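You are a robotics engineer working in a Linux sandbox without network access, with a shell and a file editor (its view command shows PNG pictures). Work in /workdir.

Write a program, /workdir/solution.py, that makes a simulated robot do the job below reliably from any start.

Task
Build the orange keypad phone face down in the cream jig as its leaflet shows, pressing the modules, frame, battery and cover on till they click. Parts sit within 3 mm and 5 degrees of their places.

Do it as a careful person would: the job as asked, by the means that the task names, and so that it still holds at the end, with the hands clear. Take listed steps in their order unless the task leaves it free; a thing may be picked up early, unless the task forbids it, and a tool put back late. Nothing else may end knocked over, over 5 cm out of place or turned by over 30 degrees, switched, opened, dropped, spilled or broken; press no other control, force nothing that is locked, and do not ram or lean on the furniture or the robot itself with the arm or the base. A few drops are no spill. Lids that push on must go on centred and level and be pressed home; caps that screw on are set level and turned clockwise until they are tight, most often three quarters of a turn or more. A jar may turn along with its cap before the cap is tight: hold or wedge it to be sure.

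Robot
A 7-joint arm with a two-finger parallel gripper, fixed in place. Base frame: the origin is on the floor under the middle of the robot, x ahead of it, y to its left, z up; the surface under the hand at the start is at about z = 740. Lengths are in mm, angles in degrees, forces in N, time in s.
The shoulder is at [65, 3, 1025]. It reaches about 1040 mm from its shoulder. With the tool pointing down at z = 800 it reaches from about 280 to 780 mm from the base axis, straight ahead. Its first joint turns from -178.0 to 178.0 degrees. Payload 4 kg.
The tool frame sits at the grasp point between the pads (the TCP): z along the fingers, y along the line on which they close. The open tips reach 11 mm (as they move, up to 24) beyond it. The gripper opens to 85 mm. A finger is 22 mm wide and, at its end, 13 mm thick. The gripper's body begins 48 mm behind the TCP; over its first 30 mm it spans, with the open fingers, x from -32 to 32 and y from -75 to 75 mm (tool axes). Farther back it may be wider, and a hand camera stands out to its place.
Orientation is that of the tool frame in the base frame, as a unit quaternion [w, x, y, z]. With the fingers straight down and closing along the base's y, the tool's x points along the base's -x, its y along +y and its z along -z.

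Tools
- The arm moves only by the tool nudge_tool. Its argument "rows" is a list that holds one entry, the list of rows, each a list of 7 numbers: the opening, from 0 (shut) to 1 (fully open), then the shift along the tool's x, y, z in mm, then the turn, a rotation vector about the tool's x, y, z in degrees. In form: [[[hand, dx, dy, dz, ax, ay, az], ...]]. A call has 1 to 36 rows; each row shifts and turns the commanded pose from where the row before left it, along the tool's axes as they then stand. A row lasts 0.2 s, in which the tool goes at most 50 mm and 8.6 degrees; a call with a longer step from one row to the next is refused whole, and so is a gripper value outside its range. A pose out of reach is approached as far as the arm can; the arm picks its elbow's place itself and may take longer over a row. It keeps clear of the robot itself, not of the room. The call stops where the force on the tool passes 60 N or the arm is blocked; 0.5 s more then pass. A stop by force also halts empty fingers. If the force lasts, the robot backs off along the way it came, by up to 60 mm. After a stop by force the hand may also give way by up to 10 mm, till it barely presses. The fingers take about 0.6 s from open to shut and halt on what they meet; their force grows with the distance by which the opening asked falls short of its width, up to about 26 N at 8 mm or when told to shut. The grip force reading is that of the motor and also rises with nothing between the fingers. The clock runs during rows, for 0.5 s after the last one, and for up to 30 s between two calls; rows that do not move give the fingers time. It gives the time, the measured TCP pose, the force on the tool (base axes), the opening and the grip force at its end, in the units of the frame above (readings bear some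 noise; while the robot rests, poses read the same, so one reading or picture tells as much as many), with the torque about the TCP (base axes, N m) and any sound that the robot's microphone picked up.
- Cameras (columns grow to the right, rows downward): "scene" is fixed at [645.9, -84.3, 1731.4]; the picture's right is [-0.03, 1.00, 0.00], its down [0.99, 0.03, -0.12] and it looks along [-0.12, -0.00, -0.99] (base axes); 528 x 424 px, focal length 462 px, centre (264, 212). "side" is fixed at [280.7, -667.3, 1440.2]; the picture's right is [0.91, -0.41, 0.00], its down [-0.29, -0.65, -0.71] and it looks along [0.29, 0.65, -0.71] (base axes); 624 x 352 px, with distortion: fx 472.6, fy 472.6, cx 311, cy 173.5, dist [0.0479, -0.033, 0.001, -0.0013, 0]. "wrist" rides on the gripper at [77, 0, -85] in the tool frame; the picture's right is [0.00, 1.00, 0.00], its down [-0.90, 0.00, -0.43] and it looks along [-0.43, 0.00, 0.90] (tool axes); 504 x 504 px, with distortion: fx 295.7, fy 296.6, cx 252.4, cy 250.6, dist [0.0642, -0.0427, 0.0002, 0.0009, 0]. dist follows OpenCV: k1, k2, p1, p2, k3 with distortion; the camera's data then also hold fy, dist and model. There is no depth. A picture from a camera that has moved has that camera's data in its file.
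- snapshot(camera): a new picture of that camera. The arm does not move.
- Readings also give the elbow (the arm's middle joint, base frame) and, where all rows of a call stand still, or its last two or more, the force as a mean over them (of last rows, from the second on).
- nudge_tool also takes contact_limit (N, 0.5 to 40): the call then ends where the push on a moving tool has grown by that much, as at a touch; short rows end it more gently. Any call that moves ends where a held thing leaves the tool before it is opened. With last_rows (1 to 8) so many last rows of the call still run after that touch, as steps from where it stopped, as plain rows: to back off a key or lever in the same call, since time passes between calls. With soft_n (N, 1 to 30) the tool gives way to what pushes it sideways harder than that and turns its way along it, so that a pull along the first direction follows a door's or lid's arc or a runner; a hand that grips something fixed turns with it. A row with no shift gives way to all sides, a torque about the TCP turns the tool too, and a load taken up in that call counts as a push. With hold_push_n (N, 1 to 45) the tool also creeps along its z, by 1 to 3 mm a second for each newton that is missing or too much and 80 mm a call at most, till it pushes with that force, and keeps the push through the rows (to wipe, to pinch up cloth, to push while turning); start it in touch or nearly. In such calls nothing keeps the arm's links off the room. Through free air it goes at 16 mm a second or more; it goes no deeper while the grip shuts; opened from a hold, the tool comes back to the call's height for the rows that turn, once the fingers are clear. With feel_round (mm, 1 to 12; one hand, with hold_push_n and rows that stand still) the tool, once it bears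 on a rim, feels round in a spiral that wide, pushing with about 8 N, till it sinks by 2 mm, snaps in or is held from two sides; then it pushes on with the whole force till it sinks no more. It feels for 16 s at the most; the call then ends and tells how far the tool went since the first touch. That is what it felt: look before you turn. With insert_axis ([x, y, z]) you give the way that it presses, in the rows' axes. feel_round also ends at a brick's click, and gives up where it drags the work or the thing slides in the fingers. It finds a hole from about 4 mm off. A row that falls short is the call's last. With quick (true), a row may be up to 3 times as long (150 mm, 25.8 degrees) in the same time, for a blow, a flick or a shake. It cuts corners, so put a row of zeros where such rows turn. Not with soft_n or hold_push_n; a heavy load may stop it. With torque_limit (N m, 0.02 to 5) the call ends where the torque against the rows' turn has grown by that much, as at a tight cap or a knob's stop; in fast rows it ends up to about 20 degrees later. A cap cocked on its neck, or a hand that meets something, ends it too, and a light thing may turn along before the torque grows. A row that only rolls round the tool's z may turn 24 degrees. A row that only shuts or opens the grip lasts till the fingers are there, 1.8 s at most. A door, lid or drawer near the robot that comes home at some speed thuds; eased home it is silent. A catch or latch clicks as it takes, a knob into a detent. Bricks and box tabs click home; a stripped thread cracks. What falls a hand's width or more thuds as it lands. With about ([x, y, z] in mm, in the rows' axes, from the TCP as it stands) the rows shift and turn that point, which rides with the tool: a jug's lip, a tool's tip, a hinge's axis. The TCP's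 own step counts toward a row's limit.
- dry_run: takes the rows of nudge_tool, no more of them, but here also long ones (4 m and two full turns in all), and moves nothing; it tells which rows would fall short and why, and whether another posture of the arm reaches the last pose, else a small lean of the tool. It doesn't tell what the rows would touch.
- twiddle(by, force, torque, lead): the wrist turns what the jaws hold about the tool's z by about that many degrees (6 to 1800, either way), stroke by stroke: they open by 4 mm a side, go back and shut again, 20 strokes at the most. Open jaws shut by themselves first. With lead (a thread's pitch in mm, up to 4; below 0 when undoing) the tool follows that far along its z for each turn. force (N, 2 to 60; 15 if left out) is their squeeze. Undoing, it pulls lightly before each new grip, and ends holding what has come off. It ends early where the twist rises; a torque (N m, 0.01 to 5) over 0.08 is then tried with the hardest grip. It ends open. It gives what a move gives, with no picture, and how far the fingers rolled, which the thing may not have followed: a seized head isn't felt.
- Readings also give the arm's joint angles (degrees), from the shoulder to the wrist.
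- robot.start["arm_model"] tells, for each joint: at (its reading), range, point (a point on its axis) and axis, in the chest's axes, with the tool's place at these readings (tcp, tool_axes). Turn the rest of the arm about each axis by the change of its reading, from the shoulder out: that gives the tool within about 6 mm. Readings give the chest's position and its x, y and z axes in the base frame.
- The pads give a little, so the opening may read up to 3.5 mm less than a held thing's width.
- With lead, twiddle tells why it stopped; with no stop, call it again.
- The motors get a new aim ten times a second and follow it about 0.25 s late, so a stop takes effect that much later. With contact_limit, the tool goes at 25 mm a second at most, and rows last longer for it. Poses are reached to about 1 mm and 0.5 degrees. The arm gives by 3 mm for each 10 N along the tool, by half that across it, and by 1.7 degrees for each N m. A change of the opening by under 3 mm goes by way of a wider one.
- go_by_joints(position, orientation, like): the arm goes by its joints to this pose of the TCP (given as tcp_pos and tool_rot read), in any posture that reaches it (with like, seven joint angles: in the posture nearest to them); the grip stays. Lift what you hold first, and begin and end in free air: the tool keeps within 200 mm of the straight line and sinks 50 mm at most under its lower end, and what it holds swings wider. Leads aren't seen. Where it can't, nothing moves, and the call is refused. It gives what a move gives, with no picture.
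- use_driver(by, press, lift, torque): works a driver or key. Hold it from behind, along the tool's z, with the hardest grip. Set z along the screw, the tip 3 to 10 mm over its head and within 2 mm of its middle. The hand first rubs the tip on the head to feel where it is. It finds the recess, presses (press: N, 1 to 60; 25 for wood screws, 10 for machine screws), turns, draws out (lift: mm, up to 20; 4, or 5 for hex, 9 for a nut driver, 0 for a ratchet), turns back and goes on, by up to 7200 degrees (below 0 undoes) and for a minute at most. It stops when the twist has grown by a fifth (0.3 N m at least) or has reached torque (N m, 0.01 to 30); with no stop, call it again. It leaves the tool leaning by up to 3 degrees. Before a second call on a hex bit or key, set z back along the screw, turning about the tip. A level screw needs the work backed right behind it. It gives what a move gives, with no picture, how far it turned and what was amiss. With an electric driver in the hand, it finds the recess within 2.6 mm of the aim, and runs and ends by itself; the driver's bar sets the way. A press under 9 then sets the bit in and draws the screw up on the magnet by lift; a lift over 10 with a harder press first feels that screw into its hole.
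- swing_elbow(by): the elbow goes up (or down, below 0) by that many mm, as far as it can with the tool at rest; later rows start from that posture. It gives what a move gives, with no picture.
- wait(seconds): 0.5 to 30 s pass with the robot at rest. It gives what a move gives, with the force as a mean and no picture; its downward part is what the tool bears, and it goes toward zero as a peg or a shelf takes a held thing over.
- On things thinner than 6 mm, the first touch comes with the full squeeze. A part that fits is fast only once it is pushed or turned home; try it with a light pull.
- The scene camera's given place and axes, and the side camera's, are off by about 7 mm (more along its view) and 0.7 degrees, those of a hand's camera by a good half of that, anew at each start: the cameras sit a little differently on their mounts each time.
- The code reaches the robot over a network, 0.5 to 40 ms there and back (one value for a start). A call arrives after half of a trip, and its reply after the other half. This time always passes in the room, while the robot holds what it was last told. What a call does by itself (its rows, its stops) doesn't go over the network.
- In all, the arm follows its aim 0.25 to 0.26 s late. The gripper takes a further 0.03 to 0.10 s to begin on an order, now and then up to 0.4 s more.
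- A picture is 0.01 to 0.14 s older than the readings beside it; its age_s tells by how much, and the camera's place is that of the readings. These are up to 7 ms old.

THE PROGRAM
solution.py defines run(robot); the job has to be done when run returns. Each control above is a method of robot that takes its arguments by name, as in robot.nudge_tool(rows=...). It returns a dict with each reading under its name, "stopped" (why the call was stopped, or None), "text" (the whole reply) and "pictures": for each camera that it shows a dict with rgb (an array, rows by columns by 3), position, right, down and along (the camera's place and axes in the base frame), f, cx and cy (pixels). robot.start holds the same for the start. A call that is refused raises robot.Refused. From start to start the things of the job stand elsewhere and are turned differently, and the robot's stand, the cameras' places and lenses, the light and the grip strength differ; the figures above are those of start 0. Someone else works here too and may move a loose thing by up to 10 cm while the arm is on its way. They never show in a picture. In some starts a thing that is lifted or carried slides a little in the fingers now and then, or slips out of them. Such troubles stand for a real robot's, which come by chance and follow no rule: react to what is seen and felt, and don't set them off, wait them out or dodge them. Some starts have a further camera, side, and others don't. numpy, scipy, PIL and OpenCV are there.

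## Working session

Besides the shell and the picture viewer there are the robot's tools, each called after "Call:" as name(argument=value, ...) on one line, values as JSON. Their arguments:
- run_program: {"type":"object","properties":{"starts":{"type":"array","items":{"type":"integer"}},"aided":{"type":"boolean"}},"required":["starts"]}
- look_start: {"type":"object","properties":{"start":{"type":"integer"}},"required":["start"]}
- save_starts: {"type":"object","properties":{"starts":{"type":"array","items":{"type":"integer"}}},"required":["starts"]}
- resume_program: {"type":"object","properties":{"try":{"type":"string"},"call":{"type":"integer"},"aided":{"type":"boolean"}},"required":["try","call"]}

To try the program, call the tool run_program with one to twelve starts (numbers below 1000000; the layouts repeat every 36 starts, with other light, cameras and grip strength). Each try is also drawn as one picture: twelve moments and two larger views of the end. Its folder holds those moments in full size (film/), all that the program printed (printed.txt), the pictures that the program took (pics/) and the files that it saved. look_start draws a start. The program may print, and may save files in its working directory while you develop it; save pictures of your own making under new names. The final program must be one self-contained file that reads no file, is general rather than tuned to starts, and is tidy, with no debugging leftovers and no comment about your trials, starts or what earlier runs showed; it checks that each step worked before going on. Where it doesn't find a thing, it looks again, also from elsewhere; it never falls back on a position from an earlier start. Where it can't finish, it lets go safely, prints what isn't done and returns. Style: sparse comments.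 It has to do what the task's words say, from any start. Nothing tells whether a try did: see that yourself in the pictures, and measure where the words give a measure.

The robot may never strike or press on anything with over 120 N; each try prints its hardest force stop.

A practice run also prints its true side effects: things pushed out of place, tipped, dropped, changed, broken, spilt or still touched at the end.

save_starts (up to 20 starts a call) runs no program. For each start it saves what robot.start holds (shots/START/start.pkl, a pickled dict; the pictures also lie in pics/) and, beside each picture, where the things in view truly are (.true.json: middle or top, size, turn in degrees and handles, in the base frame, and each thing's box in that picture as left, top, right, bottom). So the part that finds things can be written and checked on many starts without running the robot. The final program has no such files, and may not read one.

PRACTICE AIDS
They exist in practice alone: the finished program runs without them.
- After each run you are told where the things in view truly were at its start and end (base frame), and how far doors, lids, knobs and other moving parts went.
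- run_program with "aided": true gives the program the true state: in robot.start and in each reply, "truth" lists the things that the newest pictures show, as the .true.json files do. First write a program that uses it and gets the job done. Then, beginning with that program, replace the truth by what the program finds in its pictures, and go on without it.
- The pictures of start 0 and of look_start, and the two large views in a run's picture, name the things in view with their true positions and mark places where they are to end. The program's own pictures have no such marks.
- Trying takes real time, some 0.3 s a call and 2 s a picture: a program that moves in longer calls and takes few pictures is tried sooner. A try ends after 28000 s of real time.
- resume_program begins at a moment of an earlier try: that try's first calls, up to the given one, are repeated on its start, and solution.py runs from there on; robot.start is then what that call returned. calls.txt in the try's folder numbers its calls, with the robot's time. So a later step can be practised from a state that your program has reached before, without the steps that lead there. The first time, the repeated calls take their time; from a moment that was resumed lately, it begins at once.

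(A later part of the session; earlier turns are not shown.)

View /workdir/v/m.png

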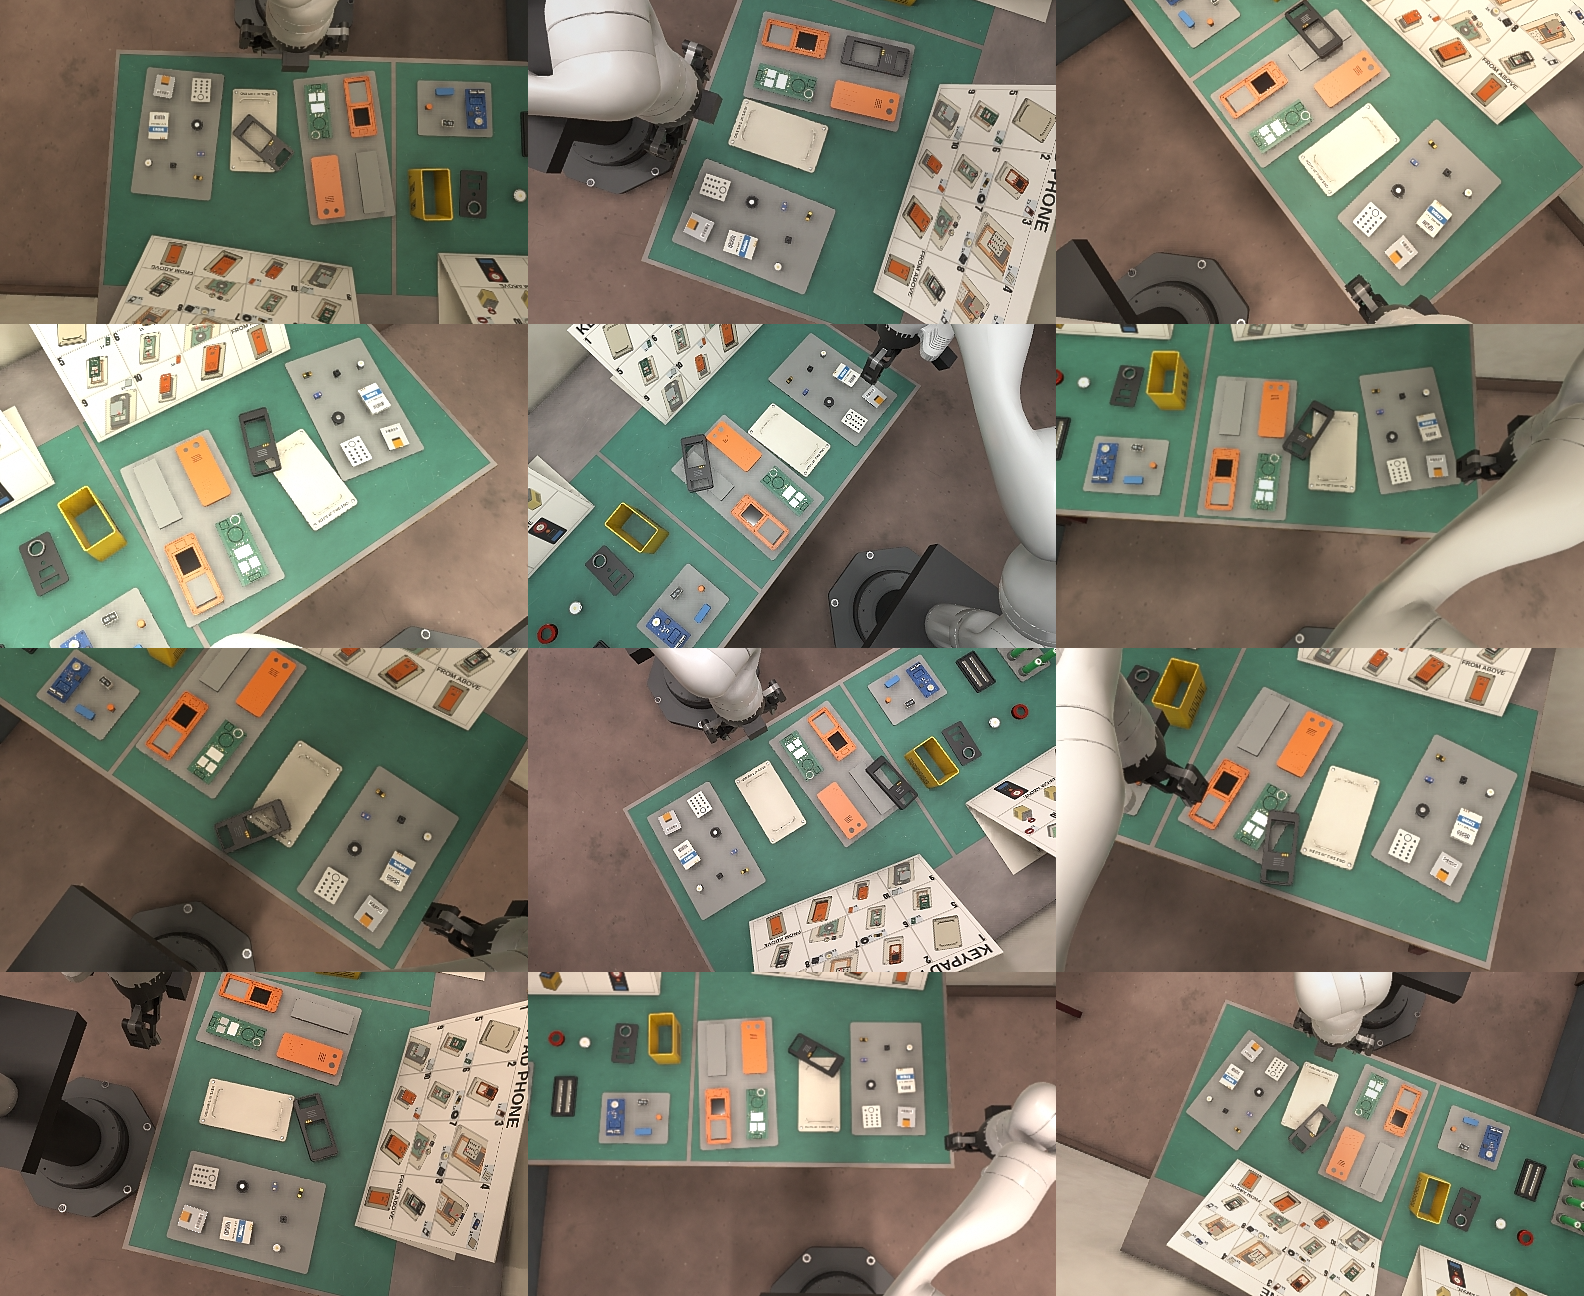

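View /workdir/v/w.png

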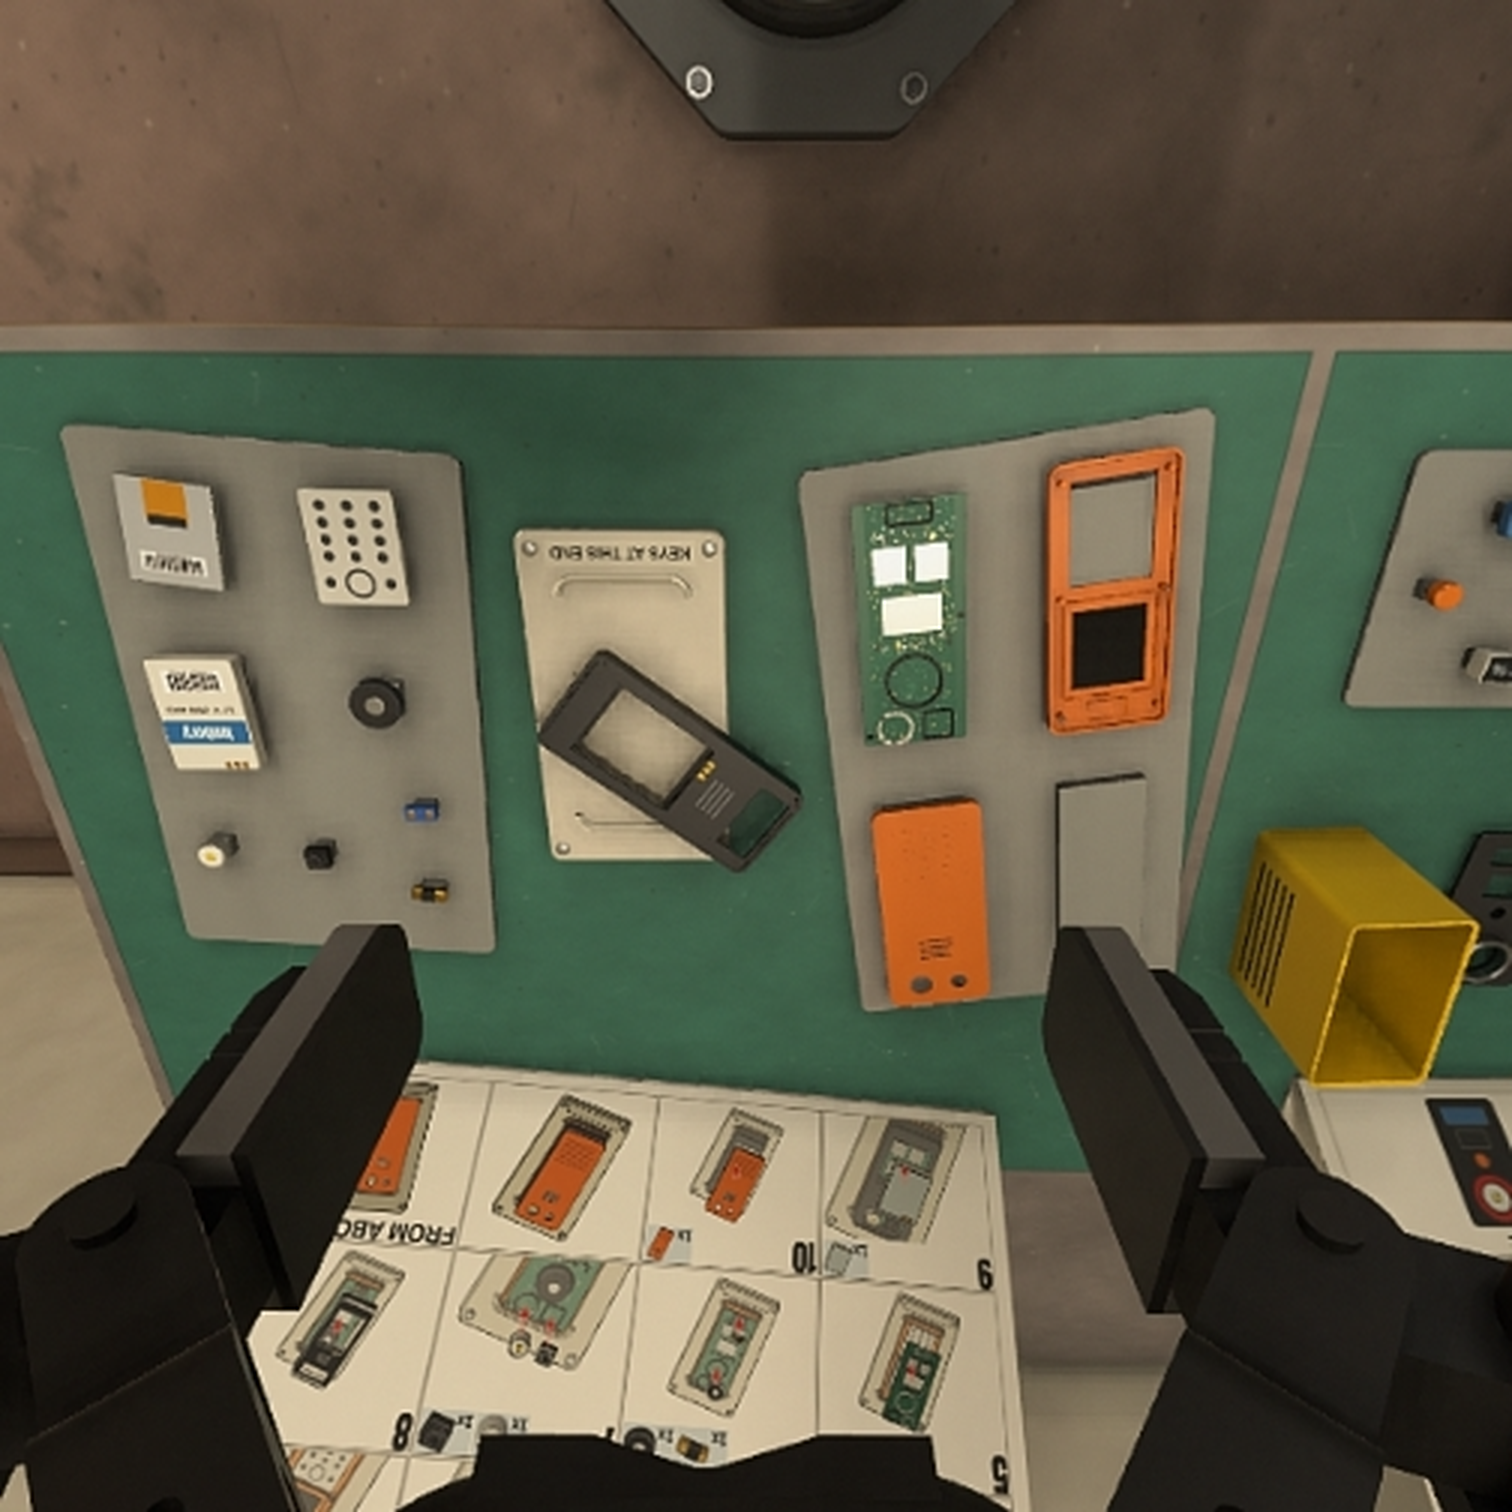

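View /workdir/v/s.png

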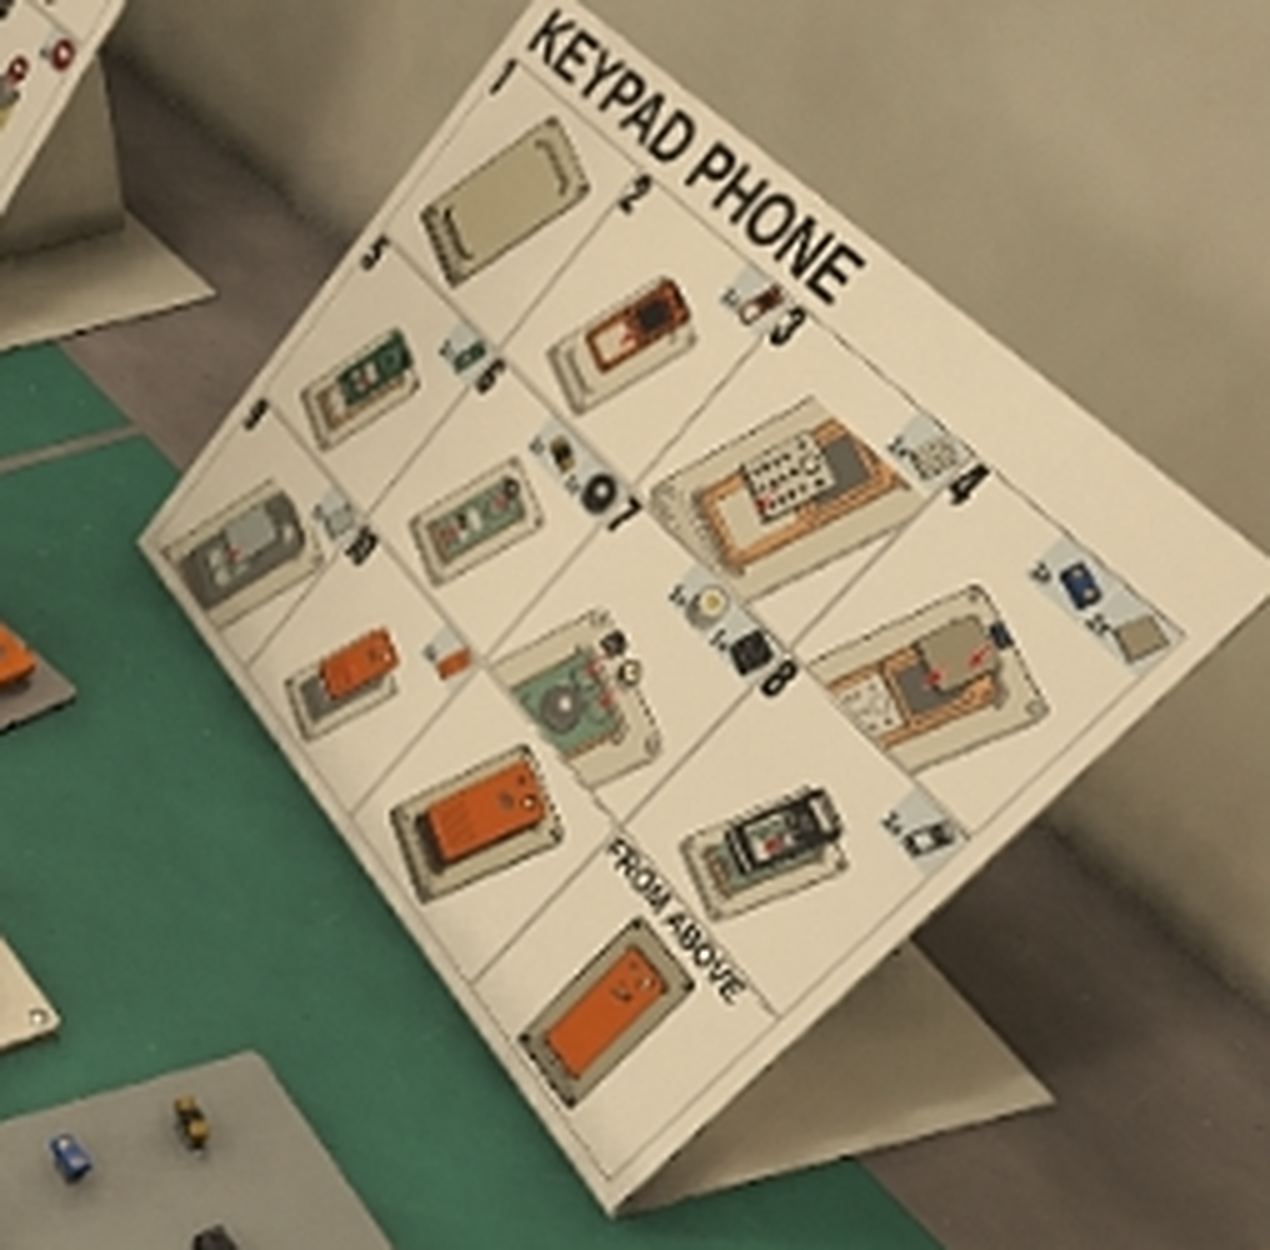

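```bash
cd /workdir; cat > tab.py <<'E'
import json,pickle,numpy as np
def truth(i):
    T={}
    for c in ['scene','wrist','side']:
        try: d=json.load(open(f'shots/{i}/pics/000_{c}.true.json'))
        except: continue
        for t in d['things']: T.setdefault(t['name'],t)
    return T
if __name__=='__main__':
    names=[]
    for i in range(36):
        for n in truth(i):
            if n not in names: names.append(n)
    for n in names:
        print(n)
        for i in range(36):
            t=truth(i).get(n)
            if t and (n in('middle frame','shell board','module board') or i<6 or t['tilt']): print('  ',i,t['centre'],t['size'],t['yaw'],t['tilt'],t['foot_top_z'],[k for k in t if k not in('name','centre','size','yaw','tilt','foot_top_z','box')])
    for i in range(36):
        d=pickle.load(open(f'shots/{i}/start.pkl','rb'))
        print(i,d['tcp_pos'],d['tool_rot'],d['joint angles'],list(d['pictures']),d['chest position'],d['pictures']['wrist']['f'],d['pictures']['wrist']['rgb'].shape)
E
python3 tab.py
```

```text
front housing
   0 [508.0, 110.0, 757.0] [56.0, 128.0, 10.0] -82.0 0 [752.0, 762.0] []
   1 [535.0, 276.0, 757.0] [56.0, 128.0, 10.0] -84.0 0 [752.0, 762.0] []
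   2 [591.0, 239.0, 757.0] [56.0, 128.0, 10.0] -91.0 0 [752.0, 762.0] []
   3 [530.0, 344.0, 757.0] [56.0, 128.0, 10.0] -96.0 0 [752.0, 762.0] []
   4 [496.0, 74.0, 757.0] [56.0, 128.0, 10.0] -92.0 0 [752.0, 762.0] []
   5 [537.0, 259.0, 757.0] [56.0, 128.0, 10.0] -90.0 0 [752.0, 762.0] []
rubber keypad
   0 [484.0, -231.0, 755.0] [40.0, 50.0, 6.0] -91.0 0 [752.0, 758.0] []
   1 [484.0, -48.0, 755.0] [40.0, 50.0, 6.0] -90.0 0 [752.0, 758.0] []
   2 [611.0, -90.0, 755.0] [40.0, 50.0, 6.0] -81.0 0 [752.0, 758.0] []
   3 [556.0, -16.0, 755.0] [40.0, 50.0, 6.0] -98.0 0 [752.0, 758.0] []
   4 [470.0, -242.0, 755.0] [40.0, 50.0, 6.0] -88.0 0 [752.0, 758.0] []
   5 [575.0, -101.0, 755.0] [40.0, 50.0, 6.0] -76.0 0 [752.0, 758.0] []
display module
   0 [478.0, -310.0, 754.0] [40.0, 46.0, 4.0] -98.0 0 [752.0, 756.0] []
   1 [480.0, -128.0, 754.0] [40.0, 46.0, 4.0] -97.0 0 [752.0, 756.0] []
   2 [619.0, -170.0, 754.0] [40.0, 46.0, 4.0] -88.0 0 [752.0, 756.0] []
   3 [541.0, -94.0, 754.0] [40.0, 46.0, 4.0] -105.0 0 [752.0, 756.0] []
   4 [468.0, -322.0, 754.0] [40.0, 46.0, 4.0] -95.0 0 [752.0, 756.0] []
   5 [590.0, -180.0, 754.0] [40.0, 46.0, 4.0] -83.0 0 [752.0, 756.0] []
earpiece
   0 [619.0, -225.0, 754.0] [16.0, 8.0, 4.0] -89.0 0 [752.0, 756.0] []
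   1 [620.0, -40.0, 754.0] [16.0, 8.0, 4.0] -88.0 0 [752.0, 756.0] []
   2 [744.0, -62.0, 754.0] [16.0, 8.0, 4.0] -79.0 0 [752.0, 756.0] []
   3 [692.0, -26.0, 754.0] [16.0, 8.0, 4.0] -96.0 0 [752.0, 756.0] []
   4 [606.0, -231.0, 754.0] [16.0, 8.0, 4.0] -86.0 0 [752.0, 756.0] []
   5 [704.0, -60.0, 754.0] [16.0, 8.0, 4.0] -74.0 0 [752.0, 756.0] []
main board
   0 [521.0, 21.0, 754.0] [51.0, 118.0, 3.0] -84.0 0 [752.0, 755.0] []
   1 [544.0, 187.0, 754.0] [51.0, 118.0, 3.0] -86.0 0 [752.0, 755.0] []
   2 [588.0, 149.0, 754.0] [51.0, 118.0, 3.0] -93.0 0 [752.0, 755.0] []
   3 [520.0, 255.0, 754.0] [51.0, 118.0, 3.0] -98.0 0 [752.0, 755.0] []
   4 [493.0, -16.0, 754.0] [51.0, 118.0, 3.0] -94.0 0 [752.0, 755.0] []
   5 [537.0, 169.0, 754.0] [51.0, 118.0, 3.0] -92.0 0 [752.0, 755.0] []
round loudspeaker
   0 [558.0, -236.0, 755.0] [24.0, 24.0, 7.0] -94.0 0 [752.0, 759.0] []
   1 [559.0, -52.0, 755.0] [24.0, 24.0, 7.0] -93.0 0 [752.0, 759.0] []
   2 [686.0, -83.0, 755.0] [24.0, 24.0, 7.0] -84.0 0 [752.0, 759.0] []
   3 [630.0, -30.0, 755.0] [24.0, 24.0, 7.0] -101.0 0 [752.0, 759.0] []
   4 [545.0, -244.0, 755.0] [24.0, 24.0, 7.0] -91.0 0 [752.0, 759.0] []
   5 [648.0, -86.0, 755.0] [24.0, 24.0, 7.0] -79.0 0 [752.0, 759.0] []
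camera block
   0 [645.0, -282.0, 756.0] [12.0, 12.0, 8.0] -88.0 0 [752.0, 760.0] []
   1 [647.0, -96.0, 756.0] [12.0, 12.0, 8.0] -87.0 0 [752.0, 760.0] []
   2 [779.0, -113.0, 756.0] [12.0, 12.0, 8.0] -78.0 0 [752.0, 760.0] []
   3 [711.0, -86.0, 756.0] [12.0, 12.0, 8.0] -95.0 0 [752.0, 760.0] []
   4 [634.0, -287.0, 756.0] [12.0, 12.0, 8.0] -85.0 0 [752.0, 760.0] []
   5 [744.0, -108.0, 756.0] [12.0, 12.0, 8.0] -73.0 0 [752.0, 760.0] []
torch lamp
   0 [642.0, -334.0, 756.0] [14.0, 14.0, 8.0] -94.0 0 [752.0, 760.0] []
   1 [645.0, -148.0, 756.0] [14.0, 14.0, 8.0] -93.0 0 [752.0, 760.0] []
   2 [784.0, -165.0, 756.0] [14.0, 14.0, 8.0] -84.0 0 [752.0, 760.0] []
   3 [701.0, -137.0, 756.0] [14.0, 14.0, 8.0] -101.0 0 [752.0, 760.0] []
   4 [633.0, -338.0, 756.0] [14.0, 14.0, 8.0] -91.0 0 [752.0, 760.0] []
   5 [754.0, -159.0, 756.0] [14.0, 14.0, 8.0] -79.0 0 [752.0, 760.0] []
buzzer motor
   0 [669.0, -229.0, 755.0] [18.0, 7.0, 5.0] -99.0 0 [752.0, 757.0] []
   1 [670.0, -42.0, 755.0] [18.0, 7.0, 5.0] -98.0 0 [752.0, 757.0] []
   2 [794.0, -57.0, 755.0] [18.0, 7.0, 5.0] -89.0 0 [752.0, 757.0] []
   3 [741.0, -36.0, 755.0] [18.0, 7.0, 5.0] -106.0 0 [752.0, 757.0] []
   4 [656.0, -232.0, 755.0] [18.0, 7.0, 5.0] -96.0 0 [752.0, 757.0] []
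   5 [753.0, -50.0, 755.0] [18.0, 7.0, 5.0] -84.0 0 [752.0, 757.0] []
middle frame
   0 [592.0, -94.0, 757.0] [56.0, 128.0, 14.0] -38.0 4 [748.0, 765.0] []
   1 [694.0, 292.0, 759.0] [56.0, 128.0, 14.0] -84.0 0 [752.0, 766.0] []
   2 [759.0, 267.0, 757.0] [56.0, 128.0, 14.0] -1.0 9 [740.0, 774.0] []
   3 [672.0, 120.0, 752.0] [56.0, 128.0, 14.0] 69.0 12 [740.0, 765.0] []
   4 [692.0, 61.0, 759.0] [56.0, 128.0, 14.0] 50.0 0 [752.0, 766.0] []
   5 [653.0, 90.0, 755.0] [56.0, 128.0, 14.0] 62.0 7 [745.0, 765.0] []
   6 [421.0, 13.0, 754.0] [56.0, 128.0, 14.0] 55.0 6 [740.0, 768.0] []
   7 [776.0, 252.0, 754.0] [56.0, 128.0, 14.0] -80.0 12 [740.0, 768.0] []
   8 [524.0, 117.0, 755.0] [56.0, 128.0, 14.0] 104.0 9 [740.0, 770.0] []
   9 [704.0, 79.0, 751.0] [56.0, 128.0, 14.0] 29.0 4 [740.0, 762.0] []
   10 [707.0, 92.0, 754.0] [56.0, 128.0, 14.0] -31.0 10 [740.0, 767.0] []
   11 [633.0, -31.0, 754.0] [56.0, 128.0, 14.0] -113.0 8 [742.0, 766.0] []
   12 [532.0, -1.0, 757.0] [56.0, 128.0, 14.0] 132.0 4 [748.0, 765.0] []
   13 [765.0, 225.0, 757.0] [56.0, 128.0, 14.0] 76.0 7 [744.0, 771.0] []
   14 [469.0, -104.0, 753.0] [56.0, 128.0, 14.0] -159.0 11 [740.0, 766.0] []
   15 [732.0, 284.0, 753.0] [56.0, 128.0, 14.0] 91.0 13 [740.0, 766.0] []
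   16 [791.0, 182.0, 759.0] [56.0, 128.0, 14.0] -55.0 0 [752.0, 766.0] []
   17 [607.0, -6.0, 754.0] [56.0, 128.0, 14.0] 70.0 3 [745.0, 764.0] []
   18 [629.0, 114.0, 758.0] [56.0, 128.0, 14.0] 17.0 3 [748.0, 768.0] []
   19 [773.0, 213.0, 759.0] [56.0, 128.0, 14.0] -175.0 0 [752.0, 766.0] []
   20 [497.0, -27.0, 756.0] [56.0, 128.0, 14.0] -136.0 4 [745.0, 767.0] []
   21 [632.0, -21.0, 755.0] [56.0, 128.0, 14.0] 4.0 0 [748.0, 762.0] []
   22 [654.0, -56.0, 755.0] [56.0, 128.0, 14.0] 131.0 8 [740.0, 771.0] []
   23 [707.0, 47.0, 752.0] [56.0, 128.0, 14.0] 36.0 12 [740.0, 765.0] []
   24 [723.0, 23.0, 753.0] [56.0, 128.0, 14.0] 90.0 8 [740.0, 766.0] []
   25 [697.0, 77.0, 751.0] [56.0, 128.0, 14.0] 98.0 4 [740.0, 763.0] []
   26 [532.0, 116.0, 753.0] [56.0, 128.0, 14.0] -83.0 170 [737.0, 769.0] []
   27 [737.0, 218.0, 754.0] [56.0, 128.0, 14.0] -172.0 11 [740.0, 768.0] []
   28 [813.0, -47.0, 747.0] [56.0, 128.0, 14.0] -170.0 0 [740.0, 754.0] []
   29 [705.0, 343.0, 756.0] [56.0, 128.0, 14.0] -98.0 12 [740.0, 772.0] []
   30 [532.0, -70.0, 757.0] [56.0, 128.0, 14.0] -83.0 2 [748.0, 766.0] []
   31 [619.0, 71.0, 756.0] [56.0, 128.0, 14.0] 170.0 2 [748.0, 764.0] []
   32 [537.0, -5.0, 759.0] [56.0, 128.0, 14.0] -135.0 4 [748.0, 770.0] []
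   33 [551.0, 63.0, 756.0] [56.0, 128.0, 14.0] -88.0 2 [748.0, 765.0] []
   34 [462.0, -9.0, 754.0] [56.0, 128.0, 14.0] 118.0 7 [740.0, 768.0] []
   35 [633.0, -45.0, 754.0] [56.0, 128.0, 14.0] 177.0 4 [743.0, 765.0] []
block battery
   0 [563.0, -316.0, 757.0] [40.0, 56.0, 9.0] -90.0 0 [752.0, 761.0] []
   1 [565.0, -132.0, 757.0] [40.0, 56.0, 9.0] -89.0 0 [752.0, 761.0] []
   2 [704.0, -161.0, 757.0] [40.0, 56.0, 9.0] -80.0 0 [752.0, 761.0] []
   3 [624.0, -110.0, 757.0] [40.0, 56.0, 9.0] -97.0 0 [752.0, 761.0] []
   4 [553.0, -325.0, 757.0] [40.0, 56.0, 9.0] -87.0 0 [752.0, 761.0] []
   5 [674.0, -163.0, 757.0] [40.0, 56.0, 9.0] -75.0 0 [752.0, 761.0] []
battery cover
   0 [679.0, 43.0, 754.0] [56.0, 128.0, 4.0] -82.0 0 [751.0, 756.0] []
   1 [703.0, 203.0, 754.0] [56.0, 128.0, 4.0] -84.0 0 [751.0, 756.0] []
   2 [748.0, 145.0, 754.0] [56.0, 128.0, 4.0] -91.0 0 [751.0, 756.0] []
   3 [679.0, 238.0, 754.0] [56.0, 128.0, 4.0] -96.0 0 [751.0, 756.0] []
   4 [653.0, -22.0, 754.0] [56.0, 128.0, 4.0] -92.0 0 [751.0, 756.0] []
   5 [697.0, 169.0, 754.0] [56.0, 128.0, 4.0] -90.0 0 [751.0, 756.0] []
shell board
   0 [594.0, 77.0, 746.0] [180.0, 312.0, 12.0] -82.0 0 [740.0, 752.0] []
   1 [619.0, 240.0, 746.0] [180.0, 312.0, 12.0] -84.0 0 [740.0, 752.0] []
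   4 [575.0, 26.0, 746.0] [180.0, 312.0, 12.0] -92.0 0 [740.0, 752.0] []
   7 [687.0, 156.0, 746.0] [180.0, 312.0, 12.0] -85.0 0 [740.0, 752.0] []
   8 [654.0, 199.0, 746.0] [180.0, 312.0, 12.0] -99.0 0 [740.0, 752.0] []
   9 [590.0, 279.0, 746.0] [180.0, 312.0, 12.0] -96.0 0 [740.0, 752.0] []
   11 [585.0, 119.0, 746.0] [180.0, 312.0, 12.0] -93.0 0 [740.0, 752.0] []
   13 [649.0, 195.0, 746.0] [180.0, 312.0, 12.0] -92.0 0 [740.0, 752.0] []
   14 [616.0, 73.0, 746.0] [180.0, 312.0, 12.0] -91.0 0 [740.0, 752.0] []
   15 [654.0, 192.0, 746.0] [180.0, 312.0, 12.0] -92.0 0 [740.0, 752.0] []
   17 [645.0, 110.0, 746.0] [180.0, 312.0, 12.0] -90.0 0 [740.0, 752.0] []
   19 [650.0, 173.0, 746.0] [180.0, 312.0, 12.0] -102.0 0 [740.0, 752.0] []
   20 [595.0, 110.0, 746.0] [180.0, 312.0, 12.0] -90.0 0 [740.0, 752.0] []
   24 [655.0, 189.0, 746.0] [180.0, 312.0, 12.0] -92.0 0 [740.0, 752.0] []
   25 [606.0, 228.0, 746.0] [180.0, 312.0, 12.0] -92.0 0 [740.0, 752.0] []
   29 [633.0, 264.0, 746.0] [180.0, 312.0, 12.0] -86.0 0 [740.0, 752.0] []
   30 [631.0, 113.0, 746.0] [180.0, 312.0, 12.0] -90.0 0 [740.0, 752.0] []
   31 [591.0, 283.0, 746.0] [180.0, 312.0, 12.0] -93.0 0 [740.0, 752.0] []
   33 [609.0, 227.0, 746.0] [180.0, 312.0, 12.0] -81.0 0 [740.0, 752.0] []
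   35 [621.0, 190.0, 746.0] [180.0, 312.0, 12.0] -89.0 0 [740.0, 752.0] []
module board
   0 [576.0, -277.0, 746.0] [170.0, 272.0, 12.0] -94.0 0 [740.0, 752.0] []
   1 [577.0, -93.0, 746.0] [170.0, 272.0, 12.0] -93.0 0 [740.0, 752.0] []
   2 [710.0, -120.0, 746.0] [170.0, 272.0, 12.0] -84.0 0 [740.0, 752.0] []
   4 [564.0, -285.0, 746.0] [170.0, 272.0, 12.0] -91.0 0 [740.0, 752.0] []
   5 [676.0, -122.0, 746.0] [170.0, 272.0, 12.0] -79.0 0 [740.0, 752.0] []
   6 [508.0, -196.0, 746.0] [170.0, 272.0, 12.0] -91.0 0 [740.0, 752.0] []
   7 [681.0, -200.0, 746.0] [170.0, 272.0, 12.0] -90.0 0 [740.0, 752.0] []
   9 [609.0, -106.0, 746.0] [170.0, 272.0, 12.0] -91.0 0 [740.0, 752.0] []
   10 [656.0, -75.0, 746.0] [170.0, 272.0, 12.0] -90.0 0 [740.0, 752.0] []
   11 [605.0, -238.0, 746.0] [170.0, 272.0, 12.0] -105.0 0 [740.0, 752.0] []
   12 [649.0, -201.0, 746.0] [170.0, 272.0, 12.0] -95.0 0 [740.0, 752.0] []
   13 [652.0, -124.0, 746.0] [170.0, 272.0, 12.0] -78.0 0 [740.0, 752.0] []
   18 [688.0, -114.0, 746.0] [170.0, 272.0, 12.0] -95.0 0 [740.0, 752.0] []
   20 [577.0, -257.0, 746.0] [170.0, 272.0, 12.0] -97.0 0 [740.0, 752.0] []
   22 [570.0, -241.0, 746.0] [170.0, 272.0, 12.0] -93.0 0 [740.0, 752.0] []
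   26 [652.0, -140.0, 746.0] [170.0, 272.0, 12.0] -91.0 0 [740.0, 752.0] []
   27 [568.0, -208.0, 746.0] [170.0, 272.0, 12.0] -84.0 0 [740.0, 752.0] []
   29 [663.0, -75.0, 746.0] [170.0, 272.0, 12.0] -93.0 0 [740.0, 752.0] []
   30 [567.0, -220.0, 746.0] [170.0, 272.0, 12.0] -85.0 0 [740.0, 752.0] []
   31 [567.0, -114.0, 746.0] [170.0, 272.0, 12.0] -93.0 0 [740.0, 752.0] []
   32 [661.0, -216.0, 746.0] [170.0, 272.0, 12.0] -72.0 0 [740.0, 752.0] []
   34 [580.0, -191.0, 746.0] [170.0, 272.0, 12.0] -83.0 0 [740.0, 752.0] []
   35 [577.0, -208.0, 746.0] [170.0, 272.0, 12.0] -95.0 0 [740.0, 752.0] []
push button
   0 [505.0, 255.0, 757.0] [12.0, 12.0, 10.0] -90.0 0 [752.0, 762.0] []
   3 [505.0, 455.0, 757.0] [12.0, 12.0, 10.0] -90.0 0 [752.0, 762.0] []
port bung
   3 [471.0, 489.0, 757.0] [38.0, 15.0, 10.0] -87.0 0 [752.0, 762.0] []
fittings board
   3 [505.0, 515.0, 746.0] [160.0, 120.0, 12.0] -90.0 0 [740.0, 752.0] []
charge display
   3 [539.0, 493.0, 757.0] [24.0, 13.0, 11.0] -94.0 0 [752.0, 763.0] []
circuit board
0 [471.1, -55.0, 1071.0] [0.001, 0.001, 1.0, 0.0] [121.5, -43.0, 82.9, 86.8, 43.1, 97.1, 145.4] ['scene', 'wrist', 'side'] [0.1, -0.1, 1024.8] 295.7 (504, 504, 3)
1 [455.8, 60.7, 1056.2] [0.0, 0.0, 1.0, 0.0] [-35.0, 24.0, -64.1, 88.4, 21.8, 81.2, 149.4] ['scene', 'wrist', 'side'] [0.2, 0.1, 1024.7] 295.7 (504, 504, 3)
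2 [516.1, -199.1, 986.6] [0.0, 0.0, 1.0, 0.0] [0.5, 31.6, 40.4, 81.2, -20.6, 74.7, -139.0] ['scene', 'wrist', 'side'] [-0.1, -0.1, 1024.8] 295.7 (504, 504, 3)
3 [306.3, 355.9, 986.2] [0.0, 0.0, 1.0, 0.001] [54.4, 20.0, -1.0, 93.3, 0.4, 66.6, 124.4] ['scene', 'wrist', 'side'] [-0.1, 0.0, 1025.0] 295.7 (504, 504, 3)
4 [467.9, -276.6, 1008.8] [0.001, 0.0, 1.0, 0.0] [-17.0, 27.9, 28.0, 79.3, -13.1, 76.0, -134.7] ['scene', 'wrist', 'side'] [0.1, -0.0, 1024.9] 295.7 (504, 504, 3)
5 [502.1, -208.0, 1009.0] [0.0, 0.0, 1.0, 0.0] [-0.6, 29.2, 40.4, 80.4, -18.9, 77.2, -138.4] ['scene', 'wrist', 'side'] [-0.0, 0.2, 1024.7] 295.7 (504, 504, 3)
6 [418.5, -308.2, 1034.4] [0.0, 0.0, 1.0, 0.0] [-28.5, 23.5, 18.9, 79.8, -7.6, 78.0, -132.4] ['scene', 'wrist', 'side'] [0.2, 0.1, 1024.6] 295.7 (504, 504, 3)
7 [542.6, 30.2, 1007.4] [0.0, 0.0, 1.0, 0.0] [-26.5, 34.9, -52.9, 79.3, 27.7, 79.2, 153.5] ['scene', 'wrist', 'side'] [0.0, 0.0, 1024.7] 295.7 (504, 504, 3)
8 [484.9, 248.5, 1047.9] [0.0, 0.0, 1.0, 0.0] [17.0, 27.3, -22.1, 72.5, 10.0, 82.0, 141.7] ['scene', 'wrist', 'side'] [0.1, -0.1, 1024.9] 295.7 (504, 504, 3)
9 [441.2, 129.3, 1076.3] [0.0, 0.001, 1.0, 0.0] [-24.9, 24.0, -65.3, 85.0, 21.8, 84.8, 139.6] ['scene', 'wrist', 'side'] [0.1, 0.1, 1024.7] 295.7 (504, 504, 3)
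10 [466.1, -194.7, 1037.1] [0.0, 0.0, 1.0, 0.0] [0.1, 22.2, 38.3, 84.4, -13.9, 78.1, -141.0] ['scene', 'wrist', 'side'] [0.0, 0.1, 1024.8] 295.7 (504, 504, 3)
11 [457.0, -50.3, 1031.5] [0.0, 0.0, 1.0, 0.0] [120.3, -47.5, 79.7, 95.0, 46.7, 94.1, 139.1] ['scene', 'wrist', 'side'] [-0.1, -0.1, 1024.9] 295.7 (504, 504, 3)
12 [443.5, -313.7, 1053.0] [0.0, 0.0, 1.0, 0.0] [-28.8, 26.1, 17.7, 72.1, -7.7, 82.9, -134.3] ['scene', 'wrist', 'side'] [0.1, -0.1, 1024.7] 295.7 (504, 504, 3)
13 [456.3, -8.6, 1084.6] [0.001, -0.001, 1.0, 0.0] [54.1, 33.5, 95.3, 87.9, -33.5, 94.6, -140.8] ['scene', 'wrist', 'side'] [0.1, -0.1, 1024.8] 295.7 (504, 504, 3)
14 [523.9, 144.3, 990.3] [0.0, 0.0, 1.0, 0.0] [-10.5, 34.4, -47.6, 81.1, 25.5, 75.7, 141.6] ['scene', 'wrist', 'side'] [0.1, -0.3, 1024.8] 295.7 (504, 504, 3)
15 [506.8, 145.5, 1038.8] [0.0, 0.001, 1.0, 0.0] [-10.2, 29.6, -47.1, 78.0, 21.5, 81.4, 143.7] ['scene', 'wrist', 'side'] [0.1, -0.1, 1024.8] 295.7 (504, 504, 3)
16 [501.9, 208.8, 989.7] [0.0, 0.0, 1.0, 0.0] [2.2, 32.2, -38.6, 80.7, 20.2, 74.1, 138.0] ['scene', 'wrist', 'side'] [-0.1, 0.1, 1024.7] 295.7 (504, 504, 3)
17 [449.4, 96.6, 1033.2] [0.0, 0.001, 1.0, 0.0] [-29.4, 25.3, -63.7, 91.6, 23.1, 77.6, 142.9] ['scene', 'wrist', 'side'] [0.0, -0.1, 1024.8] 295.7 (504, 504, 3)
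18 [461.7, -75.5, 1076.1] [0.0, 0.0, 1.0, 0.0] [11.0, 14.0, 28.7, 86.2, -6.7, 81.5, -162.1] ['scene', 'wrist', 'side'] [-0.1, -0.1, 1024.7] 295.7 (504, 504, 3)
19 [443.3, 121.6, 1022.8] [0.0, 0.0, 1.0, 0.0] [-24.7, 25.3, -61.8, 92.8, 22.9, 75.7, 139.5] ['scene', 'wrist', 'side'] [0.0, -0.2, 1024.7] 295.7 (504, 504, 3)
20 [453.6, -74.4, 1046.8] [0.0, 0.001, 1.0, 0.0] [13.0, 13.9, 30.8, 92.0, -7.3, 76.1, -161.3] ['scene', 'wrist', 'side'] [0.0, 0.0, 1024.8] 295.7 (504, 504, 3)
21 [482.6, 249.8, 979.0] [0.0, 0.001, 1.0, 0.0] [12.7, 30.9, -29.1, 81.7, 15.3, 71.3, 136.7] ['scene', 'wrist', 'side'] [-0.0, -0.0, 1024.9] 295.7 (504, 504, 3)
22 [419.4, -198.5, 1085.7] [0.0, 0.0, 1.0, 0.0] [0.2, 15.0, 39.2, 84.6, -9.5, 83.8, -140.9] ['scene', 'wrist', 'side'] [-0.0, 0.1, 1024.7] 295.7 (504, 504, 3)
23 [358.5, 309.1, 1081.6] [0.0, 0.0, 1.0, 0.0] [45.0, 16.3, -1.1, 80.6, 0.3, 83.1, 133.9] ['scene', 'wrist', 'side'] [0.1, 0.0, 1024.8] 295.7 (504, 504, 3)
24 [449.2, 96.8, 1076.8] [0.0, 0.001, 1.0, 0.0] [-30.6, 24.5, -67.0, 85.1, 22.5, 85.2, 143.6] ['scene', 'wrist', 'side'] [-0.1, -0.1, 1024.6] 295.7 (504, 504, 3)
25 [484.1, 246.8, 1011.4] [0.0, 0.001, 1.0, 0.0] [14.4, 28.8, -25.8, 77.8, 12.5, 76.2, 139.6] ['scene', 'wrist', 'side'] [-0.0, 0.0, 1024.9] 295.7 (504, 504, 3)
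26 [447.0, -107.4, 1056.3] [0.0, 0.001, 1.0, 0.0] [4.8, 13.4, 26.3, 90.3, -6.0, 77.7, -157.9] ['scene', 'wrist', 'side'] [-0.0, 0.2, 1024.7] 295.7 (504, 504, 3)
27 [506.2, -197.9, 1028.6] [0.0, 0.0, 1.0, 0.0] [-0.1, 28.2, 39.4, 77.9, -17.7, 80.1, -140.9] ['scene', 'wrist', 'side'] [0.1, -0.0, 1024.9] 295.7 (504, 504, 3)
28 [417.3, 347.6, 986.9] [0.001, 0.0, 1.0, 0.0] [44.3, 28.3, 0.3, 80.0, -0.1, 71.6, 136.0] ['scene', 'wrist', 'side'] [0.1, -0.1, 1025.0] 295.7 (504, 504, 3)
29 [459.2, 28.4, 1042.2] [0.0, 0.0, 1.0, 0.0] [-39.5, 24.5, -63.6, 90.6, 22.3, 78.8, 153.5] ['scene', 'wrist', 'side'] [0.0, 0.1, 1024.8] 295.7 (504, 504, 3)
30 [450.3, -92.1, 1068.2] [0.0, 0.001, 1.0, 0.0] [2.5, 12.7, 20.4, 88.5, -4.4, 79.6, -161.8] ['scene', 'wrist', 'side'] [0.0, -0.1, 1024.7] 295.7 (504, 504, 3)
31 [490.7, -9.0, 1053.9] [0.001, 0.001, 1.0, 0.0] [-45.0, 47.6, -95.0, 83.2, 48.0, 98.2, 136.6] ['scene', 'wrist', 'side'] [0.1, -0.0, 1024.7] 295.7 (504, 504, 3)
32 [443.7, -120.3, 1083.0] [0.0, 0.0, 1.0, 0.0] [-3.5, 12.4, 18.1, 85.9, -3.9, 82.3, -158.3] ['scene', 'wrist', 'side'] [-0.1, 0.1, 1024.8] 295.7 (504, 504, 3)
33 [460.7, 288.5, 1047.4] [0.001, 0.001, 1.0, 0.001] [29.3, 26.3, -10.4, 72.6, 4.6, 81.5, 140.6] ['scene', 'wrist', 'side'] [0.1, 0.1, 1024.6] 295.7 (504, 504, 3)
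34 [436.7, -144.0, 1067.7] [0.0, 0.001, 1.0, 0.0] [-2.8, 13.1, 23.5, 88.3, -5.3, 79.7, -153.3] ['scene', 'wrist', 'side'] [0.1, -0.0, 1024.9] 295.7 (504, 504, 3)
35 [510.1, -9.7, 1050.0] [0.0, 0.0, 1.0, 0.0] [-39.2, 33.3, -66.2, 80.2, 30.2, 85.7, 154.5] ['scene', 'wrist', 'side'] [-0.0, -0.2, 1024.7] 295.7 (504, 504, 3)
```

Call:
look_start(start=1)

```text
clock: 0.0
tcp_pos: [455.8, 60.7, 1056.2]
tool_rot: [0.0, 0.0, 1.0, 0.0]
wrist_force: [-0.7, 0.7, 0.5]
torque: [0.01, -0.01, -0.02]
width: 85.4
grasp_force: 0.0
joint angles: [-35.0, 24.0, -64.1, 88.4, 21.8, 81.2, 149.4]
elbow: [190.4, -105.4, 1410.8]
chest position: [0.2, 0.1, 1024.7]
chest axes: [[1.0, -0.0004, 0.0], [0.0004, 1.0, 0.0], [0.0, 0.0, 1.0]]
pictures: runs/003_start1/pics/000_scene.png, runs/003_start1/pics/000_wrist.png, runs/003_start1/pics/000_side.png
```

```bash
cd /workdir; python3 -c "
from PIL import Image
ims=[Image.open(f'shots/{i}/pics/000_wrist.png') for i in range(36)]
W,H=ims[0].size
for k in range(3):
    m=Image.new('RGB',(W*4,H*3))
    for i,im in enumerate(ims[k*12:k*12+12]): m.paste(im,((i%4)*W,(i//4)*H))
    m.save(f'v/m{k}.png')
"
```

```text
(no output)
```

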